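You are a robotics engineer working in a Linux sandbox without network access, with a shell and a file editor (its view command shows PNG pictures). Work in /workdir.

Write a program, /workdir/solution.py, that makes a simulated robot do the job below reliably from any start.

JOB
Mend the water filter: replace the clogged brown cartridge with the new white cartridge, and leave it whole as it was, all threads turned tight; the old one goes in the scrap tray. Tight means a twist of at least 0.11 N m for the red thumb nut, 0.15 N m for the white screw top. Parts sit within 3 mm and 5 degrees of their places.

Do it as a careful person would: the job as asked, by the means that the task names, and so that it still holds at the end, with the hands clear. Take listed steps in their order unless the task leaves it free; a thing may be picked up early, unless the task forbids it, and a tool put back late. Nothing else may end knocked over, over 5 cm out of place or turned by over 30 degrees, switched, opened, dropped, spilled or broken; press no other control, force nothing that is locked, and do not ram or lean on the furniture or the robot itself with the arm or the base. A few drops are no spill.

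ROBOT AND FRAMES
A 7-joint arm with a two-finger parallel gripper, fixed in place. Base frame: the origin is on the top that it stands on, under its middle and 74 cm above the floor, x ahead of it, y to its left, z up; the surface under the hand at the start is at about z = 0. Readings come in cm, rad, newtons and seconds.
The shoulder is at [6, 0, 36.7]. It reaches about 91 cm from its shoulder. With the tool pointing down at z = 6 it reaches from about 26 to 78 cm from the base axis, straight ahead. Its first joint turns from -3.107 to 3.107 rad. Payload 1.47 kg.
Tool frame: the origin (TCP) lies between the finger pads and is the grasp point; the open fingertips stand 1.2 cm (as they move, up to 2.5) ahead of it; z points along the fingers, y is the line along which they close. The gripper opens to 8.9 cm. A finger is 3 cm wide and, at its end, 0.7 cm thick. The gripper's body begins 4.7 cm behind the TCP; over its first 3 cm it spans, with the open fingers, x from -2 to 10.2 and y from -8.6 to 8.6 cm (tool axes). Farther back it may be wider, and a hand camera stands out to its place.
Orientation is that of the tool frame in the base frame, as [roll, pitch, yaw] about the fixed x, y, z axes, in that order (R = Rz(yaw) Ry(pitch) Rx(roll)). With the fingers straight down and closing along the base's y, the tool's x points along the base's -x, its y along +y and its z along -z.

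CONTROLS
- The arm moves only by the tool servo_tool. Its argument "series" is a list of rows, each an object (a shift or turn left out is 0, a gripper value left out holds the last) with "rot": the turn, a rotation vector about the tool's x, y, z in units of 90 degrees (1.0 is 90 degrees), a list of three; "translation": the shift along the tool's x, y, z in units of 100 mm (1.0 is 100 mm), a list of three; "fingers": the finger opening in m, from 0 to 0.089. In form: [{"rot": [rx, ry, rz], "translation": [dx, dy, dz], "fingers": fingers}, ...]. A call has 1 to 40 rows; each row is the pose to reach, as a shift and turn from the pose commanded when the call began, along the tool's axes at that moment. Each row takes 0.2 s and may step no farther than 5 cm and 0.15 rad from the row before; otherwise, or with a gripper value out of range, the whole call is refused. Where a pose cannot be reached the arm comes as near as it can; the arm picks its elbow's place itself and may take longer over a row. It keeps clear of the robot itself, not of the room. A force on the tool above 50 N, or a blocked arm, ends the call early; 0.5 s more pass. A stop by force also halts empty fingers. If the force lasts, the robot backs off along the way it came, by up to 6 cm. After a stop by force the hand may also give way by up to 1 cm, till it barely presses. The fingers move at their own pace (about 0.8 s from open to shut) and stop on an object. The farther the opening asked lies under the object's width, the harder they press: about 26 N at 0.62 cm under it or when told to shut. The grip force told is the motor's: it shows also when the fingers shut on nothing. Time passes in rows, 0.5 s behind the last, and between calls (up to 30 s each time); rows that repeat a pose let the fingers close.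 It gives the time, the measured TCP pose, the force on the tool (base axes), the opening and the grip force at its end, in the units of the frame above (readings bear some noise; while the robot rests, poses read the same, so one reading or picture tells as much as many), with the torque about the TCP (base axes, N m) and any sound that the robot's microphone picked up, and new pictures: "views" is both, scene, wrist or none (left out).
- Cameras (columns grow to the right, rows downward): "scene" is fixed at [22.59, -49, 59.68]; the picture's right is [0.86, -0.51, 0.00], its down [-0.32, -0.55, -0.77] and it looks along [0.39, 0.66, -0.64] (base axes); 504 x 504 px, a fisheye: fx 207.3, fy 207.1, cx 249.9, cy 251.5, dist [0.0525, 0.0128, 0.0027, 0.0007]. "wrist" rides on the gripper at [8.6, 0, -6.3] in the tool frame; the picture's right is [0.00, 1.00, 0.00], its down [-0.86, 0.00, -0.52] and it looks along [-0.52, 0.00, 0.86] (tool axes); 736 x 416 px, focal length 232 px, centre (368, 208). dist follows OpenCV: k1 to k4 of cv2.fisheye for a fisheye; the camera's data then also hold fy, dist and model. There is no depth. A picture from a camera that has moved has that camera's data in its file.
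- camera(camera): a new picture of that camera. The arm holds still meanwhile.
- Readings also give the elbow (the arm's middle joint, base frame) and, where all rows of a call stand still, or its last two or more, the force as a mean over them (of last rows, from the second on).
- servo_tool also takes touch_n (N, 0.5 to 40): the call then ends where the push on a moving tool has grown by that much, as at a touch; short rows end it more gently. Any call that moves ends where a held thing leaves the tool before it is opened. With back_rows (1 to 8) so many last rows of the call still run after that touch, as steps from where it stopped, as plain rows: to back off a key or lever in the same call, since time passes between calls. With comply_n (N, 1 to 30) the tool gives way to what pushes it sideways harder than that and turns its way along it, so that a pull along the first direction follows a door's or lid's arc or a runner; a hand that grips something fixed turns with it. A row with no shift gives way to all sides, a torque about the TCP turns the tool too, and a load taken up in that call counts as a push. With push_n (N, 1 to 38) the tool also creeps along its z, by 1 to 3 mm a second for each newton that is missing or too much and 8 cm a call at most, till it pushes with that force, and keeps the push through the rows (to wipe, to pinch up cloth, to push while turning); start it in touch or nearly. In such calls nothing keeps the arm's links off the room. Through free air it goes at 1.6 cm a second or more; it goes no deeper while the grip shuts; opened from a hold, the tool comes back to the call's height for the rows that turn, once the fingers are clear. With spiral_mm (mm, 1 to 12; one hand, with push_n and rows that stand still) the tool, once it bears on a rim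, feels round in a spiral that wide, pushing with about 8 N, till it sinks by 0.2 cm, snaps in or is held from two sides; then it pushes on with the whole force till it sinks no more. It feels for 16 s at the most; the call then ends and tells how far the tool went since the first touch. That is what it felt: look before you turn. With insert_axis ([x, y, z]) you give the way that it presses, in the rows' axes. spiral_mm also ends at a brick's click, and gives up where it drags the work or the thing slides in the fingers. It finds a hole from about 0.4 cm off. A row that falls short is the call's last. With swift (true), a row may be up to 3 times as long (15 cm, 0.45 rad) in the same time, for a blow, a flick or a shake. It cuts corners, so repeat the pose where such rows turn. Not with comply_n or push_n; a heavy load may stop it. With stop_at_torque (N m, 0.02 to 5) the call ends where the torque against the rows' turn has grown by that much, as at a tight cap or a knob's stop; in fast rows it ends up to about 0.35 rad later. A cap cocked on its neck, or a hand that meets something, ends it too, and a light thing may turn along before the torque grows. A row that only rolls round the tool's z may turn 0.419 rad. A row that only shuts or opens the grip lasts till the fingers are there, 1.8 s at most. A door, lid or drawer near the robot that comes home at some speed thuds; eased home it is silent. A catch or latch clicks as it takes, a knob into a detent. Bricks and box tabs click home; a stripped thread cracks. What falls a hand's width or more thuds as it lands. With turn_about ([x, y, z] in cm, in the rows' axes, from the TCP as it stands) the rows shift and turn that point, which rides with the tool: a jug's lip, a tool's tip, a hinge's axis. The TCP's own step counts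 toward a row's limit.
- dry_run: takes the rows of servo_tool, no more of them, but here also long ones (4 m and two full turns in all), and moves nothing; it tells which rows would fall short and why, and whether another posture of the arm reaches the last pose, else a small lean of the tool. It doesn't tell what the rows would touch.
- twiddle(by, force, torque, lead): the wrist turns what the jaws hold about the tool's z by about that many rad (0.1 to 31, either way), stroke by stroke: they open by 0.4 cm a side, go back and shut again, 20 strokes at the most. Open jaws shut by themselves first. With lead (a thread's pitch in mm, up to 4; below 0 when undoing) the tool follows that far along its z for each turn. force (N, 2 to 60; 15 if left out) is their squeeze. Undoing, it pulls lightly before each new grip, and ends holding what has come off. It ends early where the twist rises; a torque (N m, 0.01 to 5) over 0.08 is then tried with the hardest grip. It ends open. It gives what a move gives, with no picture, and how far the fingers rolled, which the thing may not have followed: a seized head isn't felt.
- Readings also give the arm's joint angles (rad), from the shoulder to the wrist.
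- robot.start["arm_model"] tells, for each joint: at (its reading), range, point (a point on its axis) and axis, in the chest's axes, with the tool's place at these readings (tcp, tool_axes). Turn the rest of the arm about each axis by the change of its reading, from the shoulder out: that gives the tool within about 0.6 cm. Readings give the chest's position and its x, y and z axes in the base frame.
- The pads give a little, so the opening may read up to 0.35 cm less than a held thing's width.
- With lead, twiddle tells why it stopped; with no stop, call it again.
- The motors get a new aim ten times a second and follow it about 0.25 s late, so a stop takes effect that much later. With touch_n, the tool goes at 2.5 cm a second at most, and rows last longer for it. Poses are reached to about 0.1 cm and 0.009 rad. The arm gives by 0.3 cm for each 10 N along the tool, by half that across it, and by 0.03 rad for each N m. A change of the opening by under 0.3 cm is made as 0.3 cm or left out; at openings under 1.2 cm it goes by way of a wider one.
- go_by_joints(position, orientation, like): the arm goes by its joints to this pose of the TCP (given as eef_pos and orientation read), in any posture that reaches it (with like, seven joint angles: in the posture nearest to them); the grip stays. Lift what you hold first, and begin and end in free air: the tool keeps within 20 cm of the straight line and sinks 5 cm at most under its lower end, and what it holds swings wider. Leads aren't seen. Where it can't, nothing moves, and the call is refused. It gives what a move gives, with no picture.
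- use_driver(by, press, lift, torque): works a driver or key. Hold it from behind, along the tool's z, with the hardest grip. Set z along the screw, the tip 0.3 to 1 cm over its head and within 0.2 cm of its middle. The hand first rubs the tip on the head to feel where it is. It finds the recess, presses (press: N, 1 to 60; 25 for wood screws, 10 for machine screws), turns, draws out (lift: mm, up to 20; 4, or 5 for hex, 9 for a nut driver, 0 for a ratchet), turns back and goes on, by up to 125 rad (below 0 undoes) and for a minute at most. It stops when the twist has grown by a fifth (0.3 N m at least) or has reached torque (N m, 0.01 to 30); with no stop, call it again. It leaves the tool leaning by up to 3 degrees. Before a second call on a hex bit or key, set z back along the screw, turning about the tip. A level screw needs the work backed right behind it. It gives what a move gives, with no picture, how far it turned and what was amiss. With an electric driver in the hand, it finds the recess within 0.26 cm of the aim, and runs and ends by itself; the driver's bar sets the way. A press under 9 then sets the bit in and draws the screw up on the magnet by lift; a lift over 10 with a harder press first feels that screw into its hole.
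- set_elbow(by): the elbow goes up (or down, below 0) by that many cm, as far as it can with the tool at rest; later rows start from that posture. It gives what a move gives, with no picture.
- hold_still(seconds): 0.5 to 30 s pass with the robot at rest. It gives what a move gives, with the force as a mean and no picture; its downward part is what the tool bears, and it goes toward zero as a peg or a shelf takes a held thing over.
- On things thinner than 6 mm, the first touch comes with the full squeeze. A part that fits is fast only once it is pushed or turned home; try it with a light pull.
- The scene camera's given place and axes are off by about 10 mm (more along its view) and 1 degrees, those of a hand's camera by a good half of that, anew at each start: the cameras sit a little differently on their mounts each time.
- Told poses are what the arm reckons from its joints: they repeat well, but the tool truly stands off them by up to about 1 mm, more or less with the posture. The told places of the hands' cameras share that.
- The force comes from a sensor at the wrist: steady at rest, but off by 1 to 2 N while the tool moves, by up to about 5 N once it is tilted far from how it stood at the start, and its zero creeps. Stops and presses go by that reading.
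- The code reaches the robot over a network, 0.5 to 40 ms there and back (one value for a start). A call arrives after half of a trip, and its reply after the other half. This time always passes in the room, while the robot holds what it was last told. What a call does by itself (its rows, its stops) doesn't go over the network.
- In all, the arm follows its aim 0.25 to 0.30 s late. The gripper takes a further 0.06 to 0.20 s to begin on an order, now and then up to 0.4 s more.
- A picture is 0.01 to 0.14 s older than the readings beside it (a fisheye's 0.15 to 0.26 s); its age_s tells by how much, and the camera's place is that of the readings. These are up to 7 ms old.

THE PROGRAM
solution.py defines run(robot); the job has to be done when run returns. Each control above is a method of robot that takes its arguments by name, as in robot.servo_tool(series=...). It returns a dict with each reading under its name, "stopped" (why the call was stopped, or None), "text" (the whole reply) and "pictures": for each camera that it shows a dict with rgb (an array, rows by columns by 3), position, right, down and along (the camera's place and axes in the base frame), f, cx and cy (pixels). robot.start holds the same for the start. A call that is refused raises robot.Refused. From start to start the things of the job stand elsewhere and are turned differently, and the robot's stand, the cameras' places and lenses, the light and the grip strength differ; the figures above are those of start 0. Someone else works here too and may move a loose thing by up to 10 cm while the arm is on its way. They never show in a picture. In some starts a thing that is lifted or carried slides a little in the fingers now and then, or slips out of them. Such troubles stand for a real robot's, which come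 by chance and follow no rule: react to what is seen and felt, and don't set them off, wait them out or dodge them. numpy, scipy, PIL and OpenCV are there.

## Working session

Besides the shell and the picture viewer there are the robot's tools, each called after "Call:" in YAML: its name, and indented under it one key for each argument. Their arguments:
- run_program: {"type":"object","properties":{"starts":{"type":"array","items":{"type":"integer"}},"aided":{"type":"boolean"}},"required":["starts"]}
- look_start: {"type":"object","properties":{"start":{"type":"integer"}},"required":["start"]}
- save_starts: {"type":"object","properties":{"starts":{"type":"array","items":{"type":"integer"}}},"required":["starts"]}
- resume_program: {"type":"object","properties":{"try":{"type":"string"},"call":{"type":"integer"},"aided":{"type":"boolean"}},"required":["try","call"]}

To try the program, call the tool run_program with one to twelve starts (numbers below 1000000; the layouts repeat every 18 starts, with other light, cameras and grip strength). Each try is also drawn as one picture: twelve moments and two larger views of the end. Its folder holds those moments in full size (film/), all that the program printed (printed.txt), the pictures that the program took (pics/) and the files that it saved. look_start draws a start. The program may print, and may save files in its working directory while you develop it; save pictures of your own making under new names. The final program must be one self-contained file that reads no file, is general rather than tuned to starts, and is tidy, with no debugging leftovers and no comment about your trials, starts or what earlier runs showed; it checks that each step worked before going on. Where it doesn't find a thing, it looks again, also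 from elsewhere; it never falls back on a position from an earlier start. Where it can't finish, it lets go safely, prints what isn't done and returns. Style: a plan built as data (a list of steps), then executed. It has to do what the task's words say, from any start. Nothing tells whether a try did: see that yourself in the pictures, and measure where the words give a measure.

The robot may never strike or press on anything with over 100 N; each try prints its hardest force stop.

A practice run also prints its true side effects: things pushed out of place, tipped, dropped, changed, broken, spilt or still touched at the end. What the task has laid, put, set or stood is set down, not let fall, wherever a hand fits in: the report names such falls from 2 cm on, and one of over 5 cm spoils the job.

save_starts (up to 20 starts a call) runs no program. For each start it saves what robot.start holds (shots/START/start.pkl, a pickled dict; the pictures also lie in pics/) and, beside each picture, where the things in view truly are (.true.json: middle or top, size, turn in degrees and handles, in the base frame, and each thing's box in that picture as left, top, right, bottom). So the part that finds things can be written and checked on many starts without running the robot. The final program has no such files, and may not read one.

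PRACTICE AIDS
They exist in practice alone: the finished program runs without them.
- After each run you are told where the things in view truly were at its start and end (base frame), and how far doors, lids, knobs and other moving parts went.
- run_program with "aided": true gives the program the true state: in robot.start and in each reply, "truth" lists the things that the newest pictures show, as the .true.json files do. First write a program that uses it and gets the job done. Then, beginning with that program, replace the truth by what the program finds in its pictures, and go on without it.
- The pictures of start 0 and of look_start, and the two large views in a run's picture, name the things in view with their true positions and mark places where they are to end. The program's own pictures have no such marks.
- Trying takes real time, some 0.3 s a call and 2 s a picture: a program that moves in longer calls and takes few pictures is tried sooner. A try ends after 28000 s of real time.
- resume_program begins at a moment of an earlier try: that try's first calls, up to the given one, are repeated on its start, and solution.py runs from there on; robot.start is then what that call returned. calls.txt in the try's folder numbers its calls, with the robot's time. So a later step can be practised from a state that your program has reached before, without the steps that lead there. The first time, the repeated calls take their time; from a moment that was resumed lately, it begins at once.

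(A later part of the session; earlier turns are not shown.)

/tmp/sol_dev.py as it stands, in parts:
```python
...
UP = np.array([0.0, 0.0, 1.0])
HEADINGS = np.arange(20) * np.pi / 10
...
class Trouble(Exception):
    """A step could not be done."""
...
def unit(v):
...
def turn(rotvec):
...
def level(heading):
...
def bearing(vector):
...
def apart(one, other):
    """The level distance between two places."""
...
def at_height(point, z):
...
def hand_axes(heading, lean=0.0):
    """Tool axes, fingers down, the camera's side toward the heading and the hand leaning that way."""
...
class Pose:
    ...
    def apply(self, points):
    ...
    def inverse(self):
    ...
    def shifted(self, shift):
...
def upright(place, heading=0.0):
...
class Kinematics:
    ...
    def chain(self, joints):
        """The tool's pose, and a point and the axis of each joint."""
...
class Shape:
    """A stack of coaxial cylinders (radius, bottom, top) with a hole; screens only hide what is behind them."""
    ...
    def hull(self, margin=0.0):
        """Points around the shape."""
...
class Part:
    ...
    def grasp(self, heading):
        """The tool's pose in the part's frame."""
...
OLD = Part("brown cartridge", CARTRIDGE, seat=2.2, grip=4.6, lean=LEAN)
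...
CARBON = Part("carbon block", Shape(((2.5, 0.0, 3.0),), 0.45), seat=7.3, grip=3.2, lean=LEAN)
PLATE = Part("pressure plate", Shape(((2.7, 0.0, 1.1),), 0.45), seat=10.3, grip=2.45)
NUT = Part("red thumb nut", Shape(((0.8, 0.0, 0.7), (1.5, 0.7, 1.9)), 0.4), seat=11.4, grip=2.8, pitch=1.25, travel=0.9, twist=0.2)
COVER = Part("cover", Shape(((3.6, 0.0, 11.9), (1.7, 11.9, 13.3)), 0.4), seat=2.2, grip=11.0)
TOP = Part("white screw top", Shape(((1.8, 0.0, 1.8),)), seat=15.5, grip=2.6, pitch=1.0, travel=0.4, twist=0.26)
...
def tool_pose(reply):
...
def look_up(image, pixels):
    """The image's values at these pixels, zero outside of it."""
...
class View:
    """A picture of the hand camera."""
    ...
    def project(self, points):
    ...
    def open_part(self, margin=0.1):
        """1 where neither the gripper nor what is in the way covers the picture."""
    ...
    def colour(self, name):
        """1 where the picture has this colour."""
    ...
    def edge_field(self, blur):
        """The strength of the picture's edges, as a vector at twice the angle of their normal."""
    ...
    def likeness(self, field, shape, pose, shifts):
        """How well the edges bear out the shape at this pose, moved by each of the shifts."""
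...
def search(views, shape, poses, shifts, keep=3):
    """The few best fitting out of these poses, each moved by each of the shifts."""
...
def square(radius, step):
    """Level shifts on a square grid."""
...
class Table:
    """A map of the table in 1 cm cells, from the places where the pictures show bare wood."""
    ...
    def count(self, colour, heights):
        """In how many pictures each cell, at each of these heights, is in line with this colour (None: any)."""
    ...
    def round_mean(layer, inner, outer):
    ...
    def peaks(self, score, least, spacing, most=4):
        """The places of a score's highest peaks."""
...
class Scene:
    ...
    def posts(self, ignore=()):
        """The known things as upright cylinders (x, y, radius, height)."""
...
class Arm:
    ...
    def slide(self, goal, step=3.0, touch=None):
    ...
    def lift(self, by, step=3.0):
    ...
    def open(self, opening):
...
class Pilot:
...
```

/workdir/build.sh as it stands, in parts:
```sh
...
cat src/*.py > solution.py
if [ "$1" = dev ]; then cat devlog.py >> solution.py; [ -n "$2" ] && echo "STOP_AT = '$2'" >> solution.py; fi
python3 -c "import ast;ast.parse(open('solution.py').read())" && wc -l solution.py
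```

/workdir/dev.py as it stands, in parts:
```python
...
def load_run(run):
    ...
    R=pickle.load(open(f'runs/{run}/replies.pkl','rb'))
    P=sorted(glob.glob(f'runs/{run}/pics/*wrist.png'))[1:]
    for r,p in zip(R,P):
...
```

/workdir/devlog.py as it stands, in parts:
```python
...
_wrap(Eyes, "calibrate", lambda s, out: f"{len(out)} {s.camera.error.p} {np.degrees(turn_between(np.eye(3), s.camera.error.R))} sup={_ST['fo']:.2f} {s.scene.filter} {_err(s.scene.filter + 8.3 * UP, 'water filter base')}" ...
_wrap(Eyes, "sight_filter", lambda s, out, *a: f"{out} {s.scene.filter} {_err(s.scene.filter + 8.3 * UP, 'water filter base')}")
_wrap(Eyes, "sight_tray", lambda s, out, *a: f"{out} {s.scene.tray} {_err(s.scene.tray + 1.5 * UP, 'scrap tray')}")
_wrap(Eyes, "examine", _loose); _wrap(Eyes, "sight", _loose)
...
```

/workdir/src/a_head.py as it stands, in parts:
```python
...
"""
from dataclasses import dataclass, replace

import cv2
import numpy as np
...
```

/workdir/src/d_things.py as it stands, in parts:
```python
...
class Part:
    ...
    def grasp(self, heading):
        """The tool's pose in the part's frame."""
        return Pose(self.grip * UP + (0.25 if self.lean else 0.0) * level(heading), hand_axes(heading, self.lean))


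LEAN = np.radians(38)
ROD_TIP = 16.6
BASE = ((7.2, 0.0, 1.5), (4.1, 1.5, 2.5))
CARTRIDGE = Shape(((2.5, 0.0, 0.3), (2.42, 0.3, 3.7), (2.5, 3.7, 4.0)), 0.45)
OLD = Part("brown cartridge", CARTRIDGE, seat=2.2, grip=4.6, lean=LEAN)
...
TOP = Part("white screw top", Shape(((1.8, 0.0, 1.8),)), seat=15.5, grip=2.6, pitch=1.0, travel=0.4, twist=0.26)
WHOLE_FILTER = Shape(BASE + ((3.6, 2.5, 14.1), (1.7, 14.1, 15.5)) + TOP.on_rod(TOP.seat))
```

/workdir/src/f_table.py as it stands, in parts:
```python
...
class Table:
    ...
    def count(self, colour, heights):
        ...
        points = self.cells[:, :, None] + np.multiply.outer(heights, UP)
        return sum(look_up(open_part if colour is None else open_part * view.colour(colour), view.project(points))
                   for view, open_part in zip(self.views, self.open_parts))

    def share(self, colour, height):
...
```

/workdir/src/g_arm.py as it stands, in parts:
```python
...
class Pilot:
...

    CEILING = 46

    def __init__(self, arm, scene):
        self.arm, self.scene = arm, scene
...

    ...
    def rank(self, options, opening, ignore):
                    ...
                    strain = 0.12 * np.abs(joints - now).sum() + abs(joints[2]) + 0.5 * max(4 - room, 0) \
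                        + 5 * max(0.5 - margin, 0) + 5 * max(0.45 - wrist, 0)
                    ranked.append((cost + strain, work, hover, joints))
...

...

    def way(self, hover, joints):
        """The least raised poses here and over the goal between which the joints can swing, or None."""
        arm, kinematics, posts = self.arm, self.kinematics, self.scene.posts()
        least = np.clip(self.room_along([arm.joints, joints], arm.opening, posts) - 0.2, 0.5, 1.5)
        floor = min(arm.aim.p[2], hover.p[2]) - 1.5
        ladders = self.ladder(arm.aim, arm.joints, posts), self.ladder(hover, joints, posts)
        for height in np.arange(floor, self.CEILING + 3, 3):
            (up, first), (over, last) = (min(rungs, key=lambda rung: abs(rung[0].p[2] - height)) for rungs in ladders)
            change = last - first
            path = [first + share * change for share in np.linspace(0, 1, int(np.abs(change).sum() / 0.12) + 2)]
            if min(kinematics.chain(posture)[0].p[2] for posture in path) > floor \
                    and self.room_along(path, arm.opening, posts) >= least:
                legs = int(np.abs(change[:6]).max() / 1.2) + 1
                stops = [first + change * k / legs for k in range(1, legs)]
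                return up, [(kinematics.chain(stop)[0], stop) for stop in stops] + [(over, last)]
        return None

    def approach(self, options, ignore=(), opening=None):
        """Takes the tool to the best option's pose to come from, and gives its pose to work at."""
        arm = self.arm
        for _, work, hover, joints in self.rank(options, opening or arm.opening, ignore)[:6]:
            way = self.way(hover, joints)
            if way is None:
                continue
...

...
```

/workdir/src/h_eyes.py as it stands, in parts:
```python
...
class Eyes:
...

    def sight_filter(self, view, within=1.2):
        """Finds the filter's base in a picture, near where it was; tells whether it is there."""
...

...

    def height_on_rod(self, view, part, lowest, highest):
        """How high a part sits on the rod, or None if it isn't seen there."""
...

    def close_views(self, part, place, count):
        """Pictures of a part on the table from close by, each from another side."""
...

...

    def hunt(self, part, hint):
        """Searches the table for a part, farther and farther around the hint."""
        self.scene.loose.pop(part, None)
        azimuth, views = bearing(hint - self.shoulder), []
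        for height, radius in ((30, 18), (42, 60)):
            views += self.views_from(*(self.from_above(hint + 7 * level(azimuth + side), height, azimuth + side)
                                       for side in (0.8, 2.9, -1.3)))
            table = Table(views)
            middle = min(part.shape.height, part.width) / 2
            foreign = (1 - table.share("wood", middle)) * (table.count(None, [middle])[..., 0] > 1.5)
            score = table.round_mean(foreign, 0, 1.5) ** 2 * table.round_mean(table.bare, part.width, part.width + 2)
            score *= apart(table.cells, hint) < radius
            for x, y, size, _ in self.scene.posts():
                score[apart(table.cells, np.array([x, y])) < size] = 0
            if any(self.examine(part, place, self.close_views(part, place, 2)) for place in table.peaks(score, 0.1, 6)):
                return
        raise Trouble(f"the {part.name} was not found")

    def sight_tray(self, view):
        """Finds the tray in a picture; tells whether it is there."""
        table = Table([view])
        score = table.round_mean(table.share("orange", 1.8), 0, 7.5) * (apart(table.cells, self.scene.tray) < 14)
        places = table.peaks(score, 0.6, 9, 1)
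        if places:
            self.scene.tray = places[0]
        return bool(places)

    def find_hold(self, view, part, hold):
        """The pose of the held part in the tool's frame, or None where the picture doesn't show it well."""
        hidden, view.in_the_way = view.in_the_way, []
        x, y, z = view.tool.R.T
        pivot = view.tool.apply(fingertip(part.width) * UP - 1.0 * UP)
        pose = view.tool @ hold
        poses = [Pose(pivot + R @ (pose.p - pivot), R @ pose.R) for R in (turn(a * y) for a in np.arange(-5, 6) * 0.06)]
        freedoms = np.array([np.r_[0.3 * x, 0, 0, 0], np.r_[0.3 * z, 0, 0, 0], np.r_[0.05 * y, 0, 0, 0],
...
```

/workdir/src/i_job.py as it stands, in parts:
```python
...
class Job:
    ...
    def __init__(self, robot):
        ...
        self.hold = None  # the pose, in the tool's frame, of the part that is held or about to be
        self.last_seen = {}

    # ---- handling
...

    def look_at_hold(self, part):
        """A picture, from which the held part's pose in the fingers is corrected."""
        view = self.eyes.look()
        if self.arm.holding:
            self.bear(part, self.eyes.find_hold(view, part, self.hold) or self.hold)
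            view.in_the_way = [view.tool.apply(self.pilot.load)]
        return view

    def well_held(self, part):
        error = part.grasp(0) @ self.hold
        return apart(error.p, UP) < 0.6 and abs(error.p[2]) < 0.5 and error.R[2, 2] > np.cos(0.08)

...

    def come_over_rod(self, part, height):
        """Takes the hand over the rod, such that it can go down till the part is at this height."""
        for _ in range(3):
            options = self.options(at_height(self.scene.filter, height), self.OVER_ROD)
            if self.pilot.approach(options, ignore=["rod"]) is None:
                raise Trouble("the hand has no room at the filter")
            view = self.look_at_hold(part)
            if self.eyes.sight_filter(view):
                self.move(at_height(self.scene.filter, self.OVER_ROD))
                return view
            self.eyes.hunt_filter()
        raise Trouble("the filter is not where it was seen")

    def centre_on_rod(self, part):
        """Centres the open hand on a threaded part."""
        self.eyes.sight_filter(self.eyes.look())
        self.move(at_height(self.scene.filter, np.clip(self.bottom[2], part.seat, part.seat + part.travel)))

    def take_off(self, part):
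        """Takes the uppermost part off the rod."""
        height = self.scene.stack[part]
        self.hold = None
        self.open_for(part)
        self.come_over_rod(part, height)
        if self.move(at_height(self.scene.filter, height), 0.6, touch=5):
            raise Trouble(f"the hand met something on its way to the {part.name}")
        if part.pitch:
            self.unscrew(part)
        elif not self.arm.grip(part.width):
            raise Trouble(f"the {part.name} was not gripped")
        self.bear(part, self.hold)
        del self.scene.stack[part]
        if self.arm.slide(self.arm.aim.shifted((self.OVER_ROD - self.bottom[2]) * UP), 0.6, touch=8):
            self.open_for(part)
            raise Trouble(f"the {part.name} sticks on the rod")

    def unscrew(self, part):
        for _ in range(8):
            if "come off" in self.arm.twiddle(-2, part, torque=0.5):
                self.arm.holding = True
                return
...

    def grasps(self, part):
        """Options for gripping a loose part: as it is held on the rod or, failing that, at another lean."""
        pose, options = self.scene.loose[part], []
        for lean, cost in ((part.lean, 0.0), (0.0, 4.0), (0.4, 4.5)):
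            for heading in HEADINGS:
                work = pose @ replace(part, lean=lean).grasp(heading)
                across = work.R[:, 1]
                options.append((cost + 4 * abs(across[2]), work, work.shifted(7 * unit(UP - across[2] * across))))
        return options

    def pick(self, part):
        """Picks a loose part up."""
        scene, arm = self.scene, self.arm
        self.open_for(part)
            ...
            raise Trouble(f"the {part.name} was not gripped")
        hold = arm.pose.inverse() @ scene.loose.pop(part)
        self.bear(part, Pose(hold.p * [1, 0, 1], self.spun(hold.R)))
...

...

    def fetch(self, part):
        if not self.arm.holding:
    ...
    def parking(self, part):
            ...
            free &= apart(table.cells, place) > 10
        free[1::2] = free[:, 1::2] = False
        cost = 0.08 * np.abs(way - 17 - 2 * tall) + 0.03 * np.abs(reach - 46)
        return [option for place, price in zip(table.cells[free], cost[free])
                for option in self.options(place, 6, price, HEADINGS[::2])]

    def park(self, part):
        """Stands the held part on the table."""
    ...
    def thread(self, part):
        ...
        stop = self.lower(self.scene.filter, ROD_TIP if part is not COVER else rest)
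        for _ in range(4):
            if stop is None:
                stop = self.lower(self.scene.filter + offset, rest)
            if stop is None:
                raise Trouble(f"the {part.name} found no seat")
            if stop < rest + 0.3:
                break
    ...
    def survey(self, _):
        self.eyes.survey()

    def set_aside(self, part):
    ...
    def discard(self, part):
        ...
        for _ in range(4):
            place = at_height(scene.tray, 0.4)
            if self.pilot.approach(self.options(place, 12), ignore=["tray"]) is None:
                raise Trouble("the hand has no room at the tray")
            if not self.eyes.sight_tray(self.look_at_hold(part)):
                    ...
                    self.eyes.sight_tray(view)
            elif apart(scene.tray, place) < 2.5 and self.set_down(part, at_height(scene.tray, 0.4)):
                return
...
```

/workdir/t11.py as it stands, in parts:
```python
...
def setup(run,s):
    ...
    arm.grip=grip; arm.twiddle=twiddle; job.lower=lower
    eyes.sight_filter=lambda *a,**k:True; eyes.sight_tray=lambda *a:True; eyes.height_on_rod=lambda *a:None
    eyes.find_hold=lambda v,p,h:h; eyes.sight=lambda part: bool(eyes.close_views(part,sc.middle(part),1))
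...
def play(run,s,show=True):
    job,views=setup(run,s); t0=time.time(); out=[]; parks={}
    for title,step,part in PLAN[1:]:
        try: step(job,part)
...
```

Call:
resume_program:
  try: "015_start5"
  call: 132
  aided: true

```text
start 5: the program ran to its end; ended at 558 s after 19 calls; force stops 0; side effects: filter spacer is still touched; picture: runs/020_start5/film.png
truly, at the start (base frame, cm): water filter base middle [30.9, -39.5, 8.3], turned -88.0 degrees; new white cartridge middle [15.9, -12.2, 2.7], turned -8.0 degrees; carbon block middle [30.9, -39.5, 8.8], turned -88.0 degrees; pressure plate middle [30.9, -39.5, 10.8], turned -88.0 degrees; filter cover middle [30.9, -39.5, 8.9], turned -88.0 degrees; red thumb nut middle [30.9, -39.5, 12.3], turned -88.0 degrees; white screw top middle [30.9, -39.5, 16.4], turned -88.0 degrees; clogged brown cartridge middle [30.9, -39.5, 4.2], turned -88.0 degrees; filter scrap top [21.1, -61.1, 0.4], turned -87.0 degrees; water filter leaflet middle [52.5, -38.2, 13.3], turned -95.0 degrees; cartridge board middle [21.0, -16.5, 0.4], turned -83.0 degrees
truly, at the end (base frame, cm): water filter base middle [30.9, -39.5, 8.3], turned -88.0 degrees; new white cartridge middle [15.9, -12.2, 2.7], turned -8.0 degrees; blue spacer middle [30.9, -39.5, 7.7], turned -89.0 degrees; carbon block middle [34.2, -19.0, 1.5], turned -157.0 degrees; pressure plate middle [12.1, -37.1, 0.6], turned -106.0 degrees; filter cover middle [-1.9, -45.1, 6.7], turned -178.0 degrees; red thumb nut middle [8.1, -57.0, 1.0], turned -142.0 degrees; white screw top middle [14.3, -46.8, 0.9], turned -123.0 degrees; clogged brown cartridge middle [30.8, -39.6, 4.2], turned -88.0 degrees; filter scrap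 top [21.1, -61.1, 0.4], turned -87.0 degrees; water filter leaflet middle [52.5, -38.2, 13.3], turned -95.0 degrees; scrap tray middle [21.1, -61.1, 1.5], turned -87.0 degrees; cartridge board middle [21.0, -16.5, 0.4], turned -83.0 degrees
0.04 545.1 z 10.1 F [1.9, -1.2, -0.7] [-0.07, -0.1, -0.01] [('pressu', 0.6, 0, -106.0), ('carbon', 1.5, 0, -157.0), ('blue s', 7.7, 2, -88.0), ('clogge', 5.1, 2, -88.0)]
-0.04 546.5 z 10.08 F [0.4, 0.0, -0.6] [0.01, 0.04, -0.03] [('pressu', 0.6, 0, -106.0), ('carbon', 1.5, 0, -157.0), ('blue s', 7.7, 2, -88.0), ('clogge', 5.2, 2, -88.0)]
0.07 548.0 z 10.09 F [0.3, 0.0, -0.5] [-0.02, 0.03, -0.02] [('pressu', 0.6, 0, -106.0), ('carbon', 1.5, 0, -157.0), ('blue s', 7.7, 4, -88.0), ('clogge', 4.2, 0, -88.0)]
-0.07 549.6 z 10.07 F [0.5, -0.3, -0.2] [0.04, 0.04, -0.04] [('pressu', 0.6, 0, -106.0), ('carbon', 1.5, 0, -157.0), ('blue s', 7.7, 4, -88.0), ('clogge', 4.2, 0, -88.0)]
0.1 551.3 z 10.1 F [0.1, -0.1, -0.3] [0.0, 0.01, -0.01] [('pressu', 0.6, 0, -106.0), ('carbon', 1.5, 0, -157.0), ('blue s', 7.7, 5, -89.0), ('clogge', 4.2, 0, -88.0)]
-0.1 553.0 z 10.1 F [1.7, -0.4, -0.1] [0.01, 0.01, -0.02] [('pressu', 0.6, 0, -106.0), ('carbon', 1.5, 0, -157.0), ('blue s', 7.7, 6, -89.0), ('clogge', 4.2, 0, -88.0)]
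0.13 554.6 z 10.07 F [0.1, 0.1, -0.3] [-0.01, 0.01, 0.0] [('pressu', 0.6, 0, -106.0), ('carbon', 1.5, 0, -157.0), ('blue s', 7.7, 7, -89.0), ('clogge', 4.2, 0, -88.0)]
-0.13 556.5 z 10.08 F [2.8, 0.2, -0.1] [-0.01, -0.02, -0.01] [('pressu', 0.6, 0, -106.0), ('carbon', 1.5, 0, -157.0), ('blue s', 7.7, 8, -89.0), ('clogge', 4.2, 0, -88.0)]
end 558.1 z 10.06 F [0.3, 0.0, -0.4] [-0.01, 0.02, -0.01] [('pressu', 0.6, 0, -106.0), ('carbon', 1.5, 0, -157.0), ('blue s', 7.7, 1, -89.0), ('clogge', 4.2, 0, -88.0)]
```

```bash
cd /workdir; ls runs/019_start2/pics | head -4; python3 pv.py 4 1.5 238,60,498,330 019_start2:1,9 020_start5:1,9
```

```text
130_wrist.json
130_wrist.png
132_wrist.json
132_wrist.pngTraceback (most recent call last):
  File "/workdir/pv.py", line 9, in <module>
    im=Image.open(P[int(n)]).convert('RGB')
                  ~^^^^^^^^
IndexError: list index out of range
```

View /workdir/v/a.png

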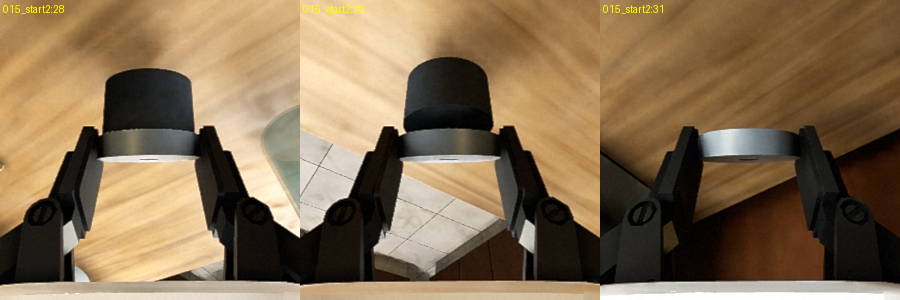

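```bash
cd /workdir; python3 pv.py 4 1.5 238,60,498,330 019_start2:0,8 020_start5:0,8
```

```text
(no output)
```

View /workdir/v/a.png

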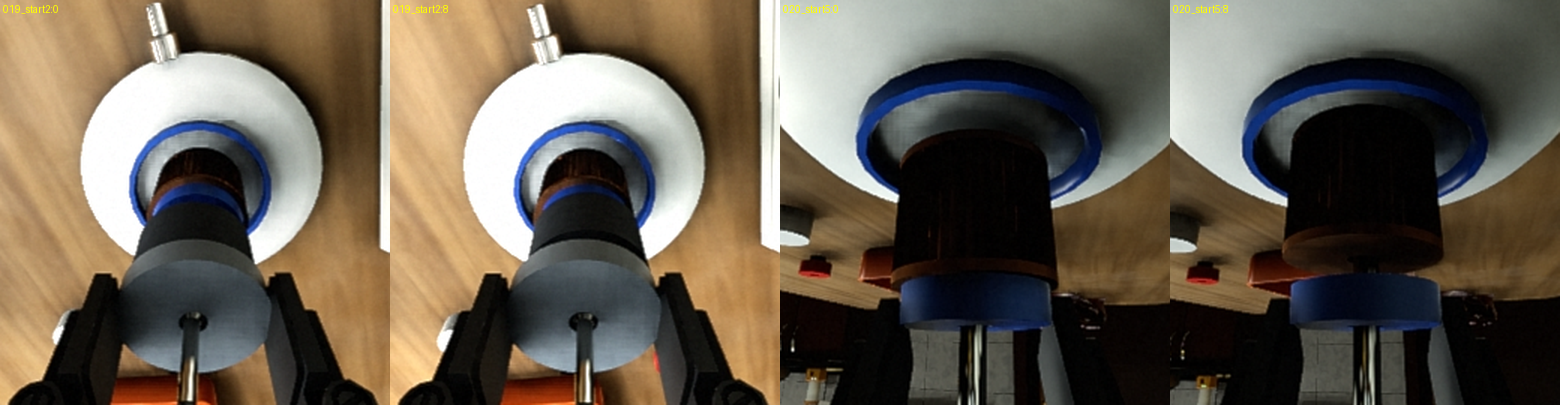

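```bash
cd /workdir; python3 - <<'EOF'
p='src/h_eyes.py'; s=open(p).read()
s=s.replace('''    def close_views(self''','''    def stays_behind(self, view, part, lift):
        """Tells whether a part's lower rim is seen on its seat and not raised by the lift of the part above."""
        radius = part.shape.cylinders[0][0]
        rim = Shape(((radius, 0.0, 0.02),), screens=((radius, 0.0, part.shape.height),))
        field = view.edge_field(1.0)
        seated, raised = (view.likeness(field, rim, upright(at_height(self.scene.filter, part.seat + by)),
                                        square(0.2, 0.05)).max() for by in (0.0, lift))
        self.dbg = (seated, raised)
        return seated > max(0.4, raised + 0.15)

    def close_views(self''')
open(p,'w').write(s)
EOF
cat > t13.py <<'EOF'
from dev import *
for run,base,part,w in (('016_start2','015_start2',CARBON,5.23),('017_start2','015_start2',CARBON,5.23),('018_start2','015_start2',CARBON,5.23),('019_start2','015_start2',CARBON,5.23),('020_start5','015_start5',OLD,4.3)):
    r=pickle.load(open(f'runs/{base}/replies.pkl','rb'))[20]; cam=cam_of(r)
    job=Job(FakeRobot(2)); job.scene.filter=np.array([34,-40.77,0]) if part is CARBON else np.array([30.84,-39.54,0])
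    out=[]
    for p in sorted(glob.glob(f'runs/{run}/pics/*wrist.png'))[:9]:
        v=View(reply_of(p,w),cam); lift=max(v.tool.p[2]-(12.75 if part is CARBON else 9.14),1)
        ok=job.eyes.stays_behind(v,part,lift); out.append(f'{int(ok)}({job.eyes.dbg[0]:.2f},{job.eyes.dbg[1]:.2f})')
    print(run,*out)
EOF
python3 t13.py
```

```text
016_start2 1(0.51,0.23) 0(0.62,0.65) 0(0.62,0.65) 0(0.62,0.65) 1(0.53,0.22) 1(0.52,0.21) 1(0.54,0.21) 1(0.53,0.21) 1(0.54,0.22)
017_start2 0(0.63,0.60) 0(0.63,0.63) 0(0.63,0.61)
018_start2 0(0.61,0.54) 0(0.58,0.58) 1(0.58,0.22) 1(0.55,0.22)
019_start2 0(0.60,0.55) 1(0.62,0.34) 1(0.63,0.29) 1(0.65,0.34) 1(0.60,0.28) 1(0.65,0.30) 1(0.64,0.28) 1(0.59,0.28) 1(0.60,0.32)
020_start5 0(0.27,0.61) 0(0.29,0.64) 1(0.69,0.12) 1(0.68,0.10) 1(0.71,0.14) 1(0.70,0.09) 1(0.67,0.14) 1(0.77,0.11) 1(0.68,0.12)
```

```bash
cd /workdir; awk '/== fit the white/{f=1} f' runs/015_start5/log.txt | sed 's/joints allow.*//; s/  */ /g' | sed -n '7,26p' | cut -c1-330; python3 - <<'EOF'
import pickle
R=pickle.load(open('runs/015_start5/replies.pkl','rb'))
for i,r in enumerate(R):
    if r['step'].startswith('fit the white') and i<56: print(i+1,r['time_s'],[(t['centre'],t['tilt']) for t in r['truth'] if t['name']=='new white cartridge'])
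EOF
```

```text
 approach [ 16.95 -15.58 14.09] head=-1.26 [] cpu1.1
 #213 pic49 t=688.7
 sight white cartridge True [ 15.89 -12.18 2.7 ] mytilt=17.6 err=[-0.01 0.02 -0. ] tilt=18 [0.85] cpu1.1
 #214 servo t=689.8 p=[ 17.01 -15.64 17.12] F=[ 0.3 -0.8 -0.5] w=7.24 g=0.1 
 #215 go_by t=691.6 p=[ 34.29 -23.69 15.65] F=[ 0.3 -0.1 -0.3] w=7.24 g=0.1 q=[-0.91 -0.01 0.07 2.67 1.02 0.53 -0.89] 
 #216 go_by t=693.4 p=[ 29.39 -26.99 13.58] F=[0.6 0. 0. ] w=7.24 g=0.1 q=[-0.7 0.1 0.11 2.64 1.94 -0.11 -1.9 ] 
 #217 go_by t=695.3 p=[ 15.99 -10.44 15.16] F=[ 0.4 -0.3 -0.5] w=7.24 g=0.1 q=[-0.6 0.21 0.26 2.62 2.8 -0.76 -2.84] 
 #218 servo t=696.2 p=[ 16. -10.44 12.14] F=[-0.2 -0.3 -0.1] w=7.24 g=0.0 
 approach [ 15.64 -11.62 5.23] head=-0.38 [] cpu0.1
 #219 servo t=699.5 p=[ 15.63 -11.66 5.26] F=[ 0.2 -0.4 -0.5] w=7.24 g=0.1 touch 
 #220 servo t=701.1 p=[ 15.63 -11.66 5.27] F=[ 0.1 -0.4 -0.4] w=4.97 g=15.6 
 #221 servo t=702.0 p=[ 15.74 -11.31 7.13] F=[ 0.2 -0.4 -1.1] w=4.97 g=16.7 out of reach, approached as far as the arm can: row 2 (row 2: the arm would meet the robot's body; short by 0.9 cm and 0.0 rad) 
!! TROUBLE the arm fell short (out of reach)
 #222 servo t=706.1 p=[ 15.76 -11.3 19.15] F=[ 0. -0.5 -0.9] w=4.83 g=16.0 
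 #223 go_by t=708.3 p=[ 20.79 -37.97 27.09] F=[ 0.5 0. -0.6] w=4.83 g=16.0 q=[-0.95 0.15 0.35 2.46 1.8 -0.88 -2.75] 
 #224 go_by t=710.2 p=[ 33.19 -52.8 41.48] F=[0.8 0. 0. ] w=4.83 g=15.9 q=[-1.09 0.22 0.29 2.33 0.75 -0.88 -2.54] 
 #225 go_by t=712.1 p=[ 45.09 -51.86 49.39] F=[ 0.7 -0.2 -0.1] w=4.83 g=15.5 q=[-1.26 0.28 0.26 2.18 -0.28 -0.88 -2.34] 
 #226 go_by t=713.9 p=[ 46.89 -43.63 41.81] F=[ 0.6 -0.1 -0.2] w=4.83 g=16.0 q=[-1.36 0.35 0.16 2.04 -1.29 -0.91 -2.15] 
 #227 go_by t=715.8 p=[ 30.54 -39.61 26.26] F=[ 0.6 -0.2 -0.3] w=4.83 g=15.9 q=[-1.52 0.42 0.11 1.9 -2.32 -0.9 -1.97] 
 #228 servo t=716.5 p=[ 30.62 -39.52 23.19] F=[ 0.7 0. -0.5] w=4.83 g=15.3 
49 688.7 [([15.9, -12.2, 2.7], 18)]
50 717.2 [([30.4, -39.5, 20.6], 31)]
51 861.7 [([30.4, -39.5, 20.7], 31)]
```

```bash
cd /workdir; cat > t14.py <<'EOF'
from dev import *
ims=[]
for run in ('015_start1','015_start2','015_start5'):
    R=load_run(run)
    r=[r for r in R if r['step'].startswith('put the') and r['holding']][-1]
    v=View(r,cam_of(r)); T={t['name']:t for t in r['truth']}; c=np.array(T['scrap tray']['centre'])
    v.in_the_way=[v.tool.apply(OLD.grasp(0).inverse().apply(OLD.shape.hull(0.1)))]
    table=Table([v]); seen=table.count(None,[0.2,2.8]); orange=table.count('orange',[0.2,2.8])
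    for w in (1,2,4):
        layer=orange.min(-1)-w*(seen-orange).max(-1)
        score=table.round_mean(layer,0,6.5)
        print(run,w,round(float(score.max()),2),[p[:2]-c[:2] for p in table.peaks(score,0.2,9,1)])
    ims.append((v.rgb*255*(0.4+0.6*v.open_part()[...,None]))[::2,::2]); ims.append(v.colour('orange')[::2,::2]*255)
sheet(ims,4)
EOF
python3 t14.py
```

```text
015_start1 1 0.67 [array([-0.813,  0.683])]
015_start1 2 0.63 [array([-0.312,  0.13 ])]
015_start1 4 0.59 [array([-0.097,  0.214])]
015_start2 1 0.69 [array([ 0.018, -0.051])]
015_start2 2 0.66 [array([-0.411, -0.136])]
015_start2 4 0.6 [array([-0.895,  0.1  ])]
015_start5 1 1.0 [array([43.196, 95.58 ])]
015_start5 2 1.0 [array([43.285, 95.71 ])]
015_start5 4 1.0 [array([43.59 , 96.008])]
```

View /workdir/v/a.png

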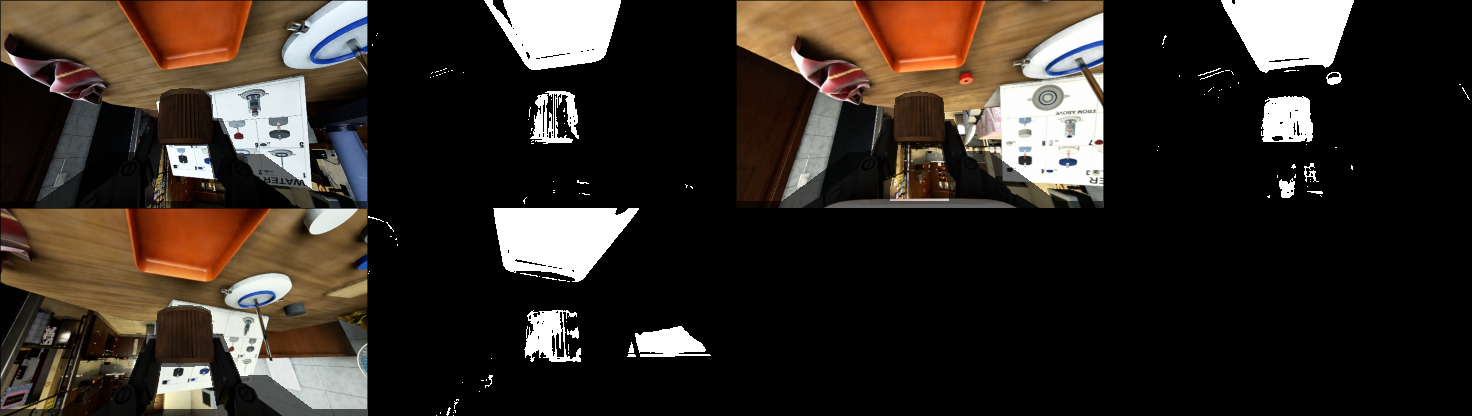

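```bash
cd /workdir; awk '/== take off the carbon/{exit} {print}' runs/015_start2/log.txt | grep '^   #' | tail -7 | sed 's/joints allow.*//; s/  */ /g' | cut -c1-170; cat > t12.py <<'EOF'
from t11 import *
job,views=setup('015_start2',2); sc=job.scene; P=job.pilot; K=P.kinematics; arm=job.arm
R=load_run('015_start2'); r=[r for r in R if r['step']=='take off the pressure plate'][-1]
for part,p in ((TOP,(20,-51)),(COVER,(4,-45)),(NUT,(36,-59)),(PLATE,(38,-5))): sc.loose[part]=upright((*p,0)); del sc.stack[part]
arm.reply=arm.robot._set(tool_pose(r),np.array(r['joint angles'])); arm.aim=arm.pose
job.hold=Pose(np.zeros(3),turn([0,0.47,0]))@PLATE.grasp(0).inverse()
for sg in (1,-1):
    arm.reply=arm.robot._set(tool_pose(r),np.array(r['joint angles'])); arm.aim=arm.pose
    arm.slide(Pose(np.array([38,-5,9.8]),turn(sg*0.47*arm.aim.R[:,1])@arm.aim.R)); job.hold=None; job.open_for(CARBON)
    print(arm.joints,P.room_along([arm.joints],7.2,sc.posts()),[x[0].p for x in P.ladder(arm.aim,arm.joints,sc.posts())][-1])
    for e in P.rank(job.options(at_height(sc.filter,7.3),18.6),7.2,['rod'])[:6]: print('  ',round(e[0],1),e[3],P.way(e[2],e[3]) is not None,P.ladder(e[2],e[3],sc.posts())[-1][0].p)
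EOF
python3 t12.py
```

```text
 #165 servo t=624.8 p=[37.96 -5.03 8.38] F=[0.7 0.3 0. ] w=5.21 g=15.9 
 #166 pic34 t=625.6
 #167 servo t=627.2 p=[37.17 -5.04 8.33] F=[ 1.1 0.1 -0.5] w=5.21 g=15.9 
 #168 servo t=630.0 p=[37.16 -5.06 2.99] F=[ 0.9 0. -0.7] w=5.21 g=15.9 touch 
 #169 servo t=631.3 p=[37.21 -5.02 2.73] F=[1.4 0.6 0. ] w=5.21 g=16.3 touch 
 #170 servo t=632.5 p=[37.21 -5.02 2.72] F=[ 1.2 0.2 -0.5] w=7.56 g=0.1 
 #171 servo t=633.7 p=[37.17 -5.06 9.73] F=[ 1.4 0.1 -0.9] w=7.56 g=0.0 
[-0.375  0.856  0.381  1.757  2.792 -1.082  0.198] 2.7578630447387695 [38.  -5.  30.8]
   0.9 [-1.183  0.245 -0.03   2.157  0.886  0.931  0.996] False [ 33.762 -40.777  48.8  ]
   0.9 [-1.293  0.362  0.071  1.973  0.686  1.127  0.885] False [ 33.798 -40.847  48.8  ]
   0.9 [-1.232  0.145  0.085  2.315  1.068  0.682  1.131] False [ 33.75 -40.7   48.8 ]
   1.0 [-1.342  0.486  0.152  1.774  0.496  1.309  0.771] False [ 33.853 -40.902  48.8  ]
   1.1 [-1.335  0.607  0.21   1.574  0.319  1.483  0.643] False [ 33.923 -40.938  48.8  ]
   1.1 [-1.285  0.712  0.246  1.394  0.154  1.638  0.486] False [ 34.   -40.95  42.8 ]
[-0.239  0.137  0.111  2.673  2.827  0.141  0.19 ] 2.401593278613676 [53.413 -7.408 48.8  ]
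   0.7 [-1.313  0.245  0.107  2.161  0.855  0.909  1.015] True [ 33.762 -40.777  48.8  ]
   0.7 [-1.321  0.147  0.176  2.317  1.055  0.672  1.138] True [ 33.75 -40.7   48.8 ]
   0.8 [-0.734  0.086 -0.311  2.413  1.34   0.459  1.228] True [ 33.762 -40.623  48.8  ]
   0.9 [-0.859  0.153 -0.3    2.309  1.12   0.728  1.103] True [ 33.75 -40.7   48.8 ]
   0.9 [-0.931  0.257 -0.299  2.15   0.947  0.978  0.961] True [ 33.762 -40.777  48.8  ]
   0.9 [-1.342  0.486  0.152  1.774  0.496  1.309  0.771] True [ 33.853 -40.902  48.8  ]
```

```bash
cd /workdir; python3 - <<'EOF'
p='src/g_arm.py'; s=open(p).read()
a=s.index("    def way(self"); b=s.index("    def approach(self")
s=s[:a]+'''    def way(self, hover, joints):
        """The least raised pose here from which the joints can swing to a goal, and the stops on the way; or None."""
        arm, kinematics, posts = self.arm, self.kinematics, self.scene.posts()
        least = np.clip(self.room_along([arm.joints, joints], arm.opening, posts) - 0.2, 0.5, 1.5)
        floor = min(arm.aim.p[2], hover.p[2]) - 1.5
        ladders = self.ladder(arm.aim, arm.joints, posts), self.ladder(hover, joints, posts)
        for detour, height in product((False, True), np.arange(floor, self.CEILING + 3, 3)):
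            (up, first), (over, last) = (min(rungs, key=lambda rung: abs(rung[0].p[2] - height)) for rungs in ladders)
            corners = [first] + [np.r_[end[0], self.ARM_UP, end[4:]] for end in (first, last) if detour] + [last]
            path = self.steps(corners, 0.12, 1)
            if min(kinematics.chain(posture)[0].p[2] for posture in path) > floor \\
                    and self.room_along(path, arm.opening, posts) >= least:
                stops = self.steps(corners, 1.2, np.inf)[:-1]
                return up, [(kinematics.chain(stop)[0], stop) for stop in stops] + [(over, last)]
        return None

    @staticmethod
    def steps(corners, size, norm):
        """Postures along straight joint moves between the corners, in steps of no more than this size."""
        counts = [int(np.linalg.norm(end - start, norm) / size) + 1 for start, end in zip(corners, corners[1:])]
        return np.vstack([np.linspace(start, end, count + 1)[1:] for start, end, count in zip(corners, corners[1:], counts)])

'''+s[b:]
s=s.replace("    CEILING = 46\n","    CEILING = 46\n    ARM_UP = (0.0, 0.0, 1.7)  # the second to fourth joint, with the hand high over everything\n")
s=s.replace('''                        + 5 * max(0.5 - margin, 0) + 5 * max(0.45 - wrist, 0)''','''                        + 5 * max(0.5 - margin, 0) + 5 * max(0.45 - wrist, 0) + 0.7 * max(abs(joints[4]) - 1.3, 0)''')
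open(p,'w').write(s)
p='src/a_head.py'; s=open(p).read()
s=s.replace("from dataclasses import dataclass, replace\n","from dataclasses import dataclass, replace\nfrom itertools import product\n")
open(p,'w').write(s)
EOF
python3 t12.py | cut -c1-90 | head -4
```

```text
[-0.375  0.856  0.381  1.757  2.792 -1.082  0.198] 2.7578630447387695 [38.  -5.  30.8]
   0.9 [-1.183  0.245 -0.03   2.157  0.886  0.931  0.996] True [ 33.762 -40.777  48.8  ]
   0.9 [-1.293  0.362  0.071  1.973  0.686  1.127  0.885] True [ 33.798 -40.847  48.8  ]
   0.9 [-1.232  0.145  0.085  2.315  1.068  0.682  1.131] True [ 33.75 -40.7   48.8 ]
```

```bash
cd /workdir; python3 - <<'EOF'
p='src/h_eyes.py'; s=open(p).read()
s=s.replace("        self.dbg = (seated, raised)\n","")
a=s.index("    def sight_filter"); b=s.index("    def height_on_rod")
s=s[:a]+'''    def find_base(self, view, within=1.2):
        """The place of the filter's base in a picture, near where it was, or None."""
        stacked = sum((part.on_rod(height) for part, height in self.scene.stack.items()), ())
        base = Shape(BASE, screens=tuple((radius + 0.15, bottom, top) for radius, bottom, top in stacked))
        tiles = [upright(self.scene.filter + shift) for shift in square(max(within - 2, 0), 4)]
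        pose, support = max((fit_pose([view], base, guess, ALONG_TABLE)
                             for guess in search([view], base, tiles, square(min(within, 2), 0.15))),
                            key=lambda fit: fit[1])
        return pose.p if support > 0.6 else None

    def hunt_filter(self):
        """Finds the filter anew, from above."""
        for height, heading in ((32, 1.6), (38, 3.1), (42, -1.6)):
            place = self.scene.filter
            for view in self.views_from(self.from_above(place, height, bearing(place - self.shoulder) + heading)):
                place = self.find_base(view, within=14)
                if place is not None:
                    self.scene.filter = place
                    return
        raise Trouble("the filter was not found again")

'''+s[b:]
a=s.index("    def hunt(self"); b=s.index("    def find_hold")
s=s[:a]+'''    def hunt(self, part, hint):
        """Searches the table for a part, farther and farther around the hint."""
        scene, views = self.scene, []
        scene.loose.pop(part, None)
        azimuth, distance = bearing(hint - self.shoulder), np.clip(apart(hint, self.shoulder), 32, 60)
        spot = self.shoulder + distance * level(azimuth)
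        for height, radius in ((32, 20), (42, 70)):
            views += self.views_from(*(self.from_above(spot + 7 * level(azimuth + side), height, azimuth + side)
                                       for side in (0.8, 2.9, -1.3)))
            table = Table(views)
            middle = min(part.shape.height, part.width) / 2
            foreign = (1 - table.share("wood", middle)) * (table.count(None, [middle])[..., 0] > 1.5)
            score = table.round_mean(foreign, 0, 1.5) ** 2 * table.round_mean(table.bare, part.width, part.width + 2)
            score *= (apart(table.cells, hint) < radius) & (scene.table.room[..., 1] > 1)
            for x, y, size, _ in scene.posts():
                score[apart(table.cells, np.array([x, y])) < size] = 0
            if any(self.examine(part, place, self.close_views(part, place, 2)) for place in table.peaks(score, 0.1, 6)):
                return
        raise Trouble(f"the {part.name} was not found")

    def sight_tray(self, view):
        """Finds the tray in a picture, near where it was; tells whether it is there."""
        table = Table([view])
        seen, orange = (table.count(colour, [0.2, 2.8]) for colour in (None, "orange"))
        score = table.round_mean(orange.min(-1) - 2 * (seen - orange).max(-1), 0, 6.5)
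        places = table.peaks(score * (apart(table.cells, self.scene.tray) < 14), 0.45, 9, 1)
        if places:
            self.scene.tray = places[0]
        return bool(places)

'''+s[b:]
s=s.replace("for a in np.arange(-5, 6) * 0.06)]","for a in np.arange(-12, 13) * 0.06)]")
open(p,'w').write(s)

p='src/f_table.py'; s=open(p).read()
s=s.replace('''        return sum(look_up(open_part if colour is None else open_part * view.colour(colour), view.project(points))
                   for view, open_part in zip(self.views, self.open_parts))
''','''        return sum((look_up(open_part if colour is None else open_part * view.colour(colour), view.project(points))
                    for view, open_part in zip(self.views, self.open_parts)), np.zeros(points.shape[:-1]))
''')
open(p,'w').write(s)

p='src/d_things.py'; s=open(p).read()
s=s.replace('''        return Pose(self.grip * UP + (0.25 if self.lean else 0.0) * level(heading), hand_axes(heading, self.lean))
''','''        back = 0.0 if not self.lean else 0.25 if self.width > 4 else 2.75 - self.shape.radius
        return Pose(self.grip * UP + back * level(heading), hand_axes(heading, self.lean))
''')
open(p,'w').write(s)

p='src/i_job.py'; s=open(p).read()
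s=s.replace('''        self.last_seen = {}
''','''        self.hold_seen = False
        self.last_seen = {}
        self.lanes = []  # balls that the hand will fill later on, which parked parts keep clear of
''')
a=s.index("    def look_at_hold"); b=s.index("    def well_held")
s=s[:a]+'''    def look_at_hold(self, part):
        """A picture, from which the held part's pose in the fingers is corrected."""
        view = self.eyes.look()
        if self.arm.holding:
            hold = self.eyes.find_hold(view, part, self.hold)
            self.hold_seen = hold is not None
            self.bear(part, hold or self.hold)
            view.in_the_way = [view.tool.apply(self.pilot.load)]
        return view

'''+s[b:]
a=s.index("    def come_over_rod"); b=s.index("    def unscrew")
s=s[:a]+'''    def come_over_rod(self, part, height):
        """Takes the hand over the rod, such that it can go down till the part is at this height."""
        scene = self.scene
        for _ in range(3):
            if self.pilot.approach(self.options(at_height(scene.filter, height), self.OVER_ROD), ["rod"]) is None:
                raise Trouble("the hand has no room at the filter")
            view = self.look_at_hold(part)
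            place = self.eyes.find_base(view)
            if place is not None and not part.lean:  # a leaning hand sees too little of the base to place it well
                scene.filter = place
            if place is not None and apart(place, scene.filter) < 0.5:
                self.move(at_height(scene.filter, self.OVER_ROD))
                return view
            self.eyes.hunt_filter()
        raise Trouble("the filter is not where it was seen")

    def centre_on_rod(self, part):
        """Centres the open hand on a threaded part."""
        place = self.eyes.find_base(self.eyes.look())
        if place is not None:
            self.scene.filter = place
        self.move(at_height(self.scene.filter, np.clip(self.bottom[2], part.seat, part.seat + part.travel)))

    def take_off(self, part):
        """Takes the uppermost part off the rod."""
        height = self.scene.stack[part]
        self.hold = None
        self.open_for(part)
        self.come_over_rod(part, height)
        if self.move(at_height(self.scene.filter, height), 0.6, touch=5):
            raise Trouble(f"the hand met something on its way to the {part.name}")
        if part.pitch:
            self.unscrew(part)
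        elif not self.arm.grip(part.width):
            raise Trouble(f"the {part.name} was not gripped")
        self.bear(part, self.hold)
        del self.scene.stack[part]
        if self.scene.stack and part not in (TOP, COVER):
            self.draw_up(part, part.seat + part.travel + 1.2)
            self.work_loose(part, max(self.scene.stack, key=self.scene.stack.get))
        self.draw_up(part, self.OVER_ROD)

    def draw_up(self, part, height):
        if self.arm.slide(self.arm.aim.shifted((height - self.bottom[2]) * UP), 0.6, touch=8):
            self.open_for(part)
            raise Trouble(f"the {part.name} sticks on the rod")

    def work_loose(self, part, beneath):
        """Rocks the lifted part for as long as the one beneath clings to it: the rod peels that one off."""
        straight = self.arm.aim
        pivot, axis = self.bottom + part.shape.height / 2 * UP, level(bearing(straight.R[:, 0]))
        for angle in (0.06, 0.09, 0.12):
            if self.eyes.stays_behind(self.eyes.look(), beneath, self.bottom[2] - part.seat):
                return
            for R in (turn(side * angle * axis) for side in (1, -1, 0)):
                self.arm.slide(Pose(pivot + R @ (straight.p - pivot), R @ straight.R))

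'''+s[b:]
a=s.index("    def grasps"); b=s.index("    def pick")
s=s[:a]+'''    def grasps(self, part):
        """Options for gripping a loose part: as it is needed next or, failing that, at another lean."""
        pose, options = self.scene.loose[part], []
        poses, ways = [pose], ((part, 4.0 * (part is OLD)), (replace(part, lean=0.0), 3.9), (replace(part, lean=0.4), 4.5))
        if pose.R[2, 2] < 0.7:
            ways = ((replace(part, lean=LEAN, grip=max(part.grip, 3.1)), 0.0),)
            poses += [pose @ Pose(part.shape.height * UP, turn([np.pi, 0, 0]))] * (part in EITHER_WAY_UP)
        for pose, (way, cost), heading in product(poses, ways, HEADINGS):
            work = pose @ way.grasp(heading + bearing(pose.R[2]))
            options.append((cost + 4 * abs(work.R[2, 1]), work, work.shifted(-7 * work.R[:, 2])))
        return options

'''+s[b:]
a=s.index("        hold = arm.pose.inverse() @ scene.loose.pop(part)"); b=s.index("    def fetch")
s=s[:a]+'''        self.bear(part, self.squared(part, arm.pose.inverse() @ scene.loose.pop(part)))
        arm.lift(0.6)
        arm.slide(hover, 1.5)

    @staticmethod
    def squared(part, hold):
        """A part's pose in the fingers, once they have centred it and put its axis square to their closing."""
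        middle, axis = hold.apply(part.shape.height / 2 * UP) * [1, 0, 1], unit(hold.R[:, 2] * [1, 0, 1])
        if part in EITHER_WAY_UP and axis[2] > 0:
            axis = -axis
        return Pose(middle - part.shape.height / 2 * axis, np.column_stack([np.cross([0, -1, 0], axis), [0, -1, 0], axis]))

'''+s[b:]
s=s.replace('''        free[1::2] = free[:, 1::2] = False
        cost = 0.08 * np.abs(way - 17 - 2 * tall) + 0.03 * np.abs(reach - 46)
''','''        free[1::2] = free[:, 1::2] = False
        cost = 0.08 * np.abs(way - 17 - 2 * tall) + 0.03 * np.abs(reach - 46)
        for x, y, z, radius in self.lanes:
            aside = np.maximum(apart(table.cells, np.array([x, y])) - part.shape.radius, 0)
            cost += 3 * (np.hypot(aside, max(z - part.shape.height, 0)) < radius + 2.5)
''')
s=s.replace('''        self.eyes.survey()
''','''        """Finds the things, and the room that the leaning hand will need at them."""
        scene = self.scene
        self.eyes.survey()
        self.hold, balls = OLD.grasp(0).inverse(), hand_balls(OLD.width + 2.2)
        for options, ignore in ((self.options(at_height(scene.filter, OLD.seat), self.OVER_ROD), "rod"),
                                (self.options(at_height(scene.tray, TRAY_FLOOR), 12), "tray"), (self.grasps(NEW), NEW)):
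            for _, work, _, _ in self.pilot.rank(options, OLD.width + 2.2, [ignore])[:1]:
                self.lanes += np.column_stack([work.apply(balls[:, :3]), balls[:, 3]]).tolist()
''')
s=s.replace('''            place = at_height(scene.tray, 0.4)
            if self.pilot.approach(self.options(place, 12), ignore=["tray"]) is None:
                raise Trouble("the hand has no room at the tray")''','''            place = at_height(scene.tray, TRAY_FLOOR)
            if self.pilot.approach(self.options(place, 12), ["tray"]) is None:
                self.park(part)
                raise Trouble("the hand has no room at the tray")''')
s=s.replace("self.set_down(part, at_height(scene.tray, 0.4))","self.set_down(part, at_height(scene.tray, TRAY_FLOOR))")
s=s.replace('''        for _ in range(4):
            self.fetch(part)
            if self.well_held(part):
                self.come_over_rod(part, part.seat)
                if self.well_held(part):
                    return''','''        for count in range(4):
            self.fetch(part)
            if self.well_held(part):
                self.come_over_rod(part, part.seat)
                if self.well_held(part) and (self.hold_seen or count):
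                    return''')
open(p,'w').write(s)
p='src/d_things.py'; s=open(p).read()
s=s.replace("ROD_TIP = 16.6\n","ROD_TIP = 16.6\nTRAY_FLOOR = 0.4\n")
s=s.replace("WHOLE_FILTER =","EITHER_WAY_UP = (OLD, NEW, SPACER, CARBON, PLATE)\nWHOLE_FILTER =")
open(p,'w').write(s)

s=open('devlog.py').read()
a=s.index('_wrap(Eyes, "sight_filter"'); b=s.index('_wrap(Eyes, "sight_tray"')
s=s[:a]+'''_wrap(Eyes, "find_base", lambda s, out, *a: "NONE" if out is None else f"{out} {_err(out + 8.3 * UP, 'water filter base')}")
_wrap(Eyes, "stays_behind", lambda s, out, view, part, lift: f"{part.name} {out} lift={lift:.2f} " + (f"true up={_true(part)[0][2] - part.seat - part.shape.height / 2:.1f}" if _true(part) else ""))
'''+s[b:]
open('devlog.py','w').write(s)
s=open('t11.py').read()
s=s.replace("eyes.sight_filter=lambda *a,**k:True;","eyes.find_base=lambda *a,**k:sc.filter; eyes.stays_behind=lambda *a:True; eyes.survey=lambda:None;").replace("in PLAN[1:]","in PLAN")
open('t11.py','w').write(s)
EOF
python3 t11.py 015_start13 015_start5 015_start2 013_start8
```

```text
13 [ 30.  -47.7] {'top': (44, -37), 'cover': (50, -13), 'nut': (48, -47), 'plate': (50, -29), 'block': (20, -31), 'spacer': (47, 1)} [] 17
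5 [ 30.9 -39.5] {'top': (14, -47), 'cover': (-1, -45), 'nut': (14, -37), 'plate': (4, -59), 'block': (34, -19), 'spacer': (38, -9)} [] 26
2 [ 34.  -40.7] {'top': (18, -49), 'cover': (2, -45), 'nut': (36, -59), 'plate': (16, -39), 'block': (20, -29), 'spacer': (34, -23)} [] 20
8 [28.8 34.6] {'top': (46, 33), 'cover': (52, 15), 'nut': (44, 43), 'plate': (44, 53), 'block': (2, 33), 'spacer': (44, 3)} [] 11
```

```bash
cd /workdir; ./build.sh dev
```

```text
1501 solution.py
```

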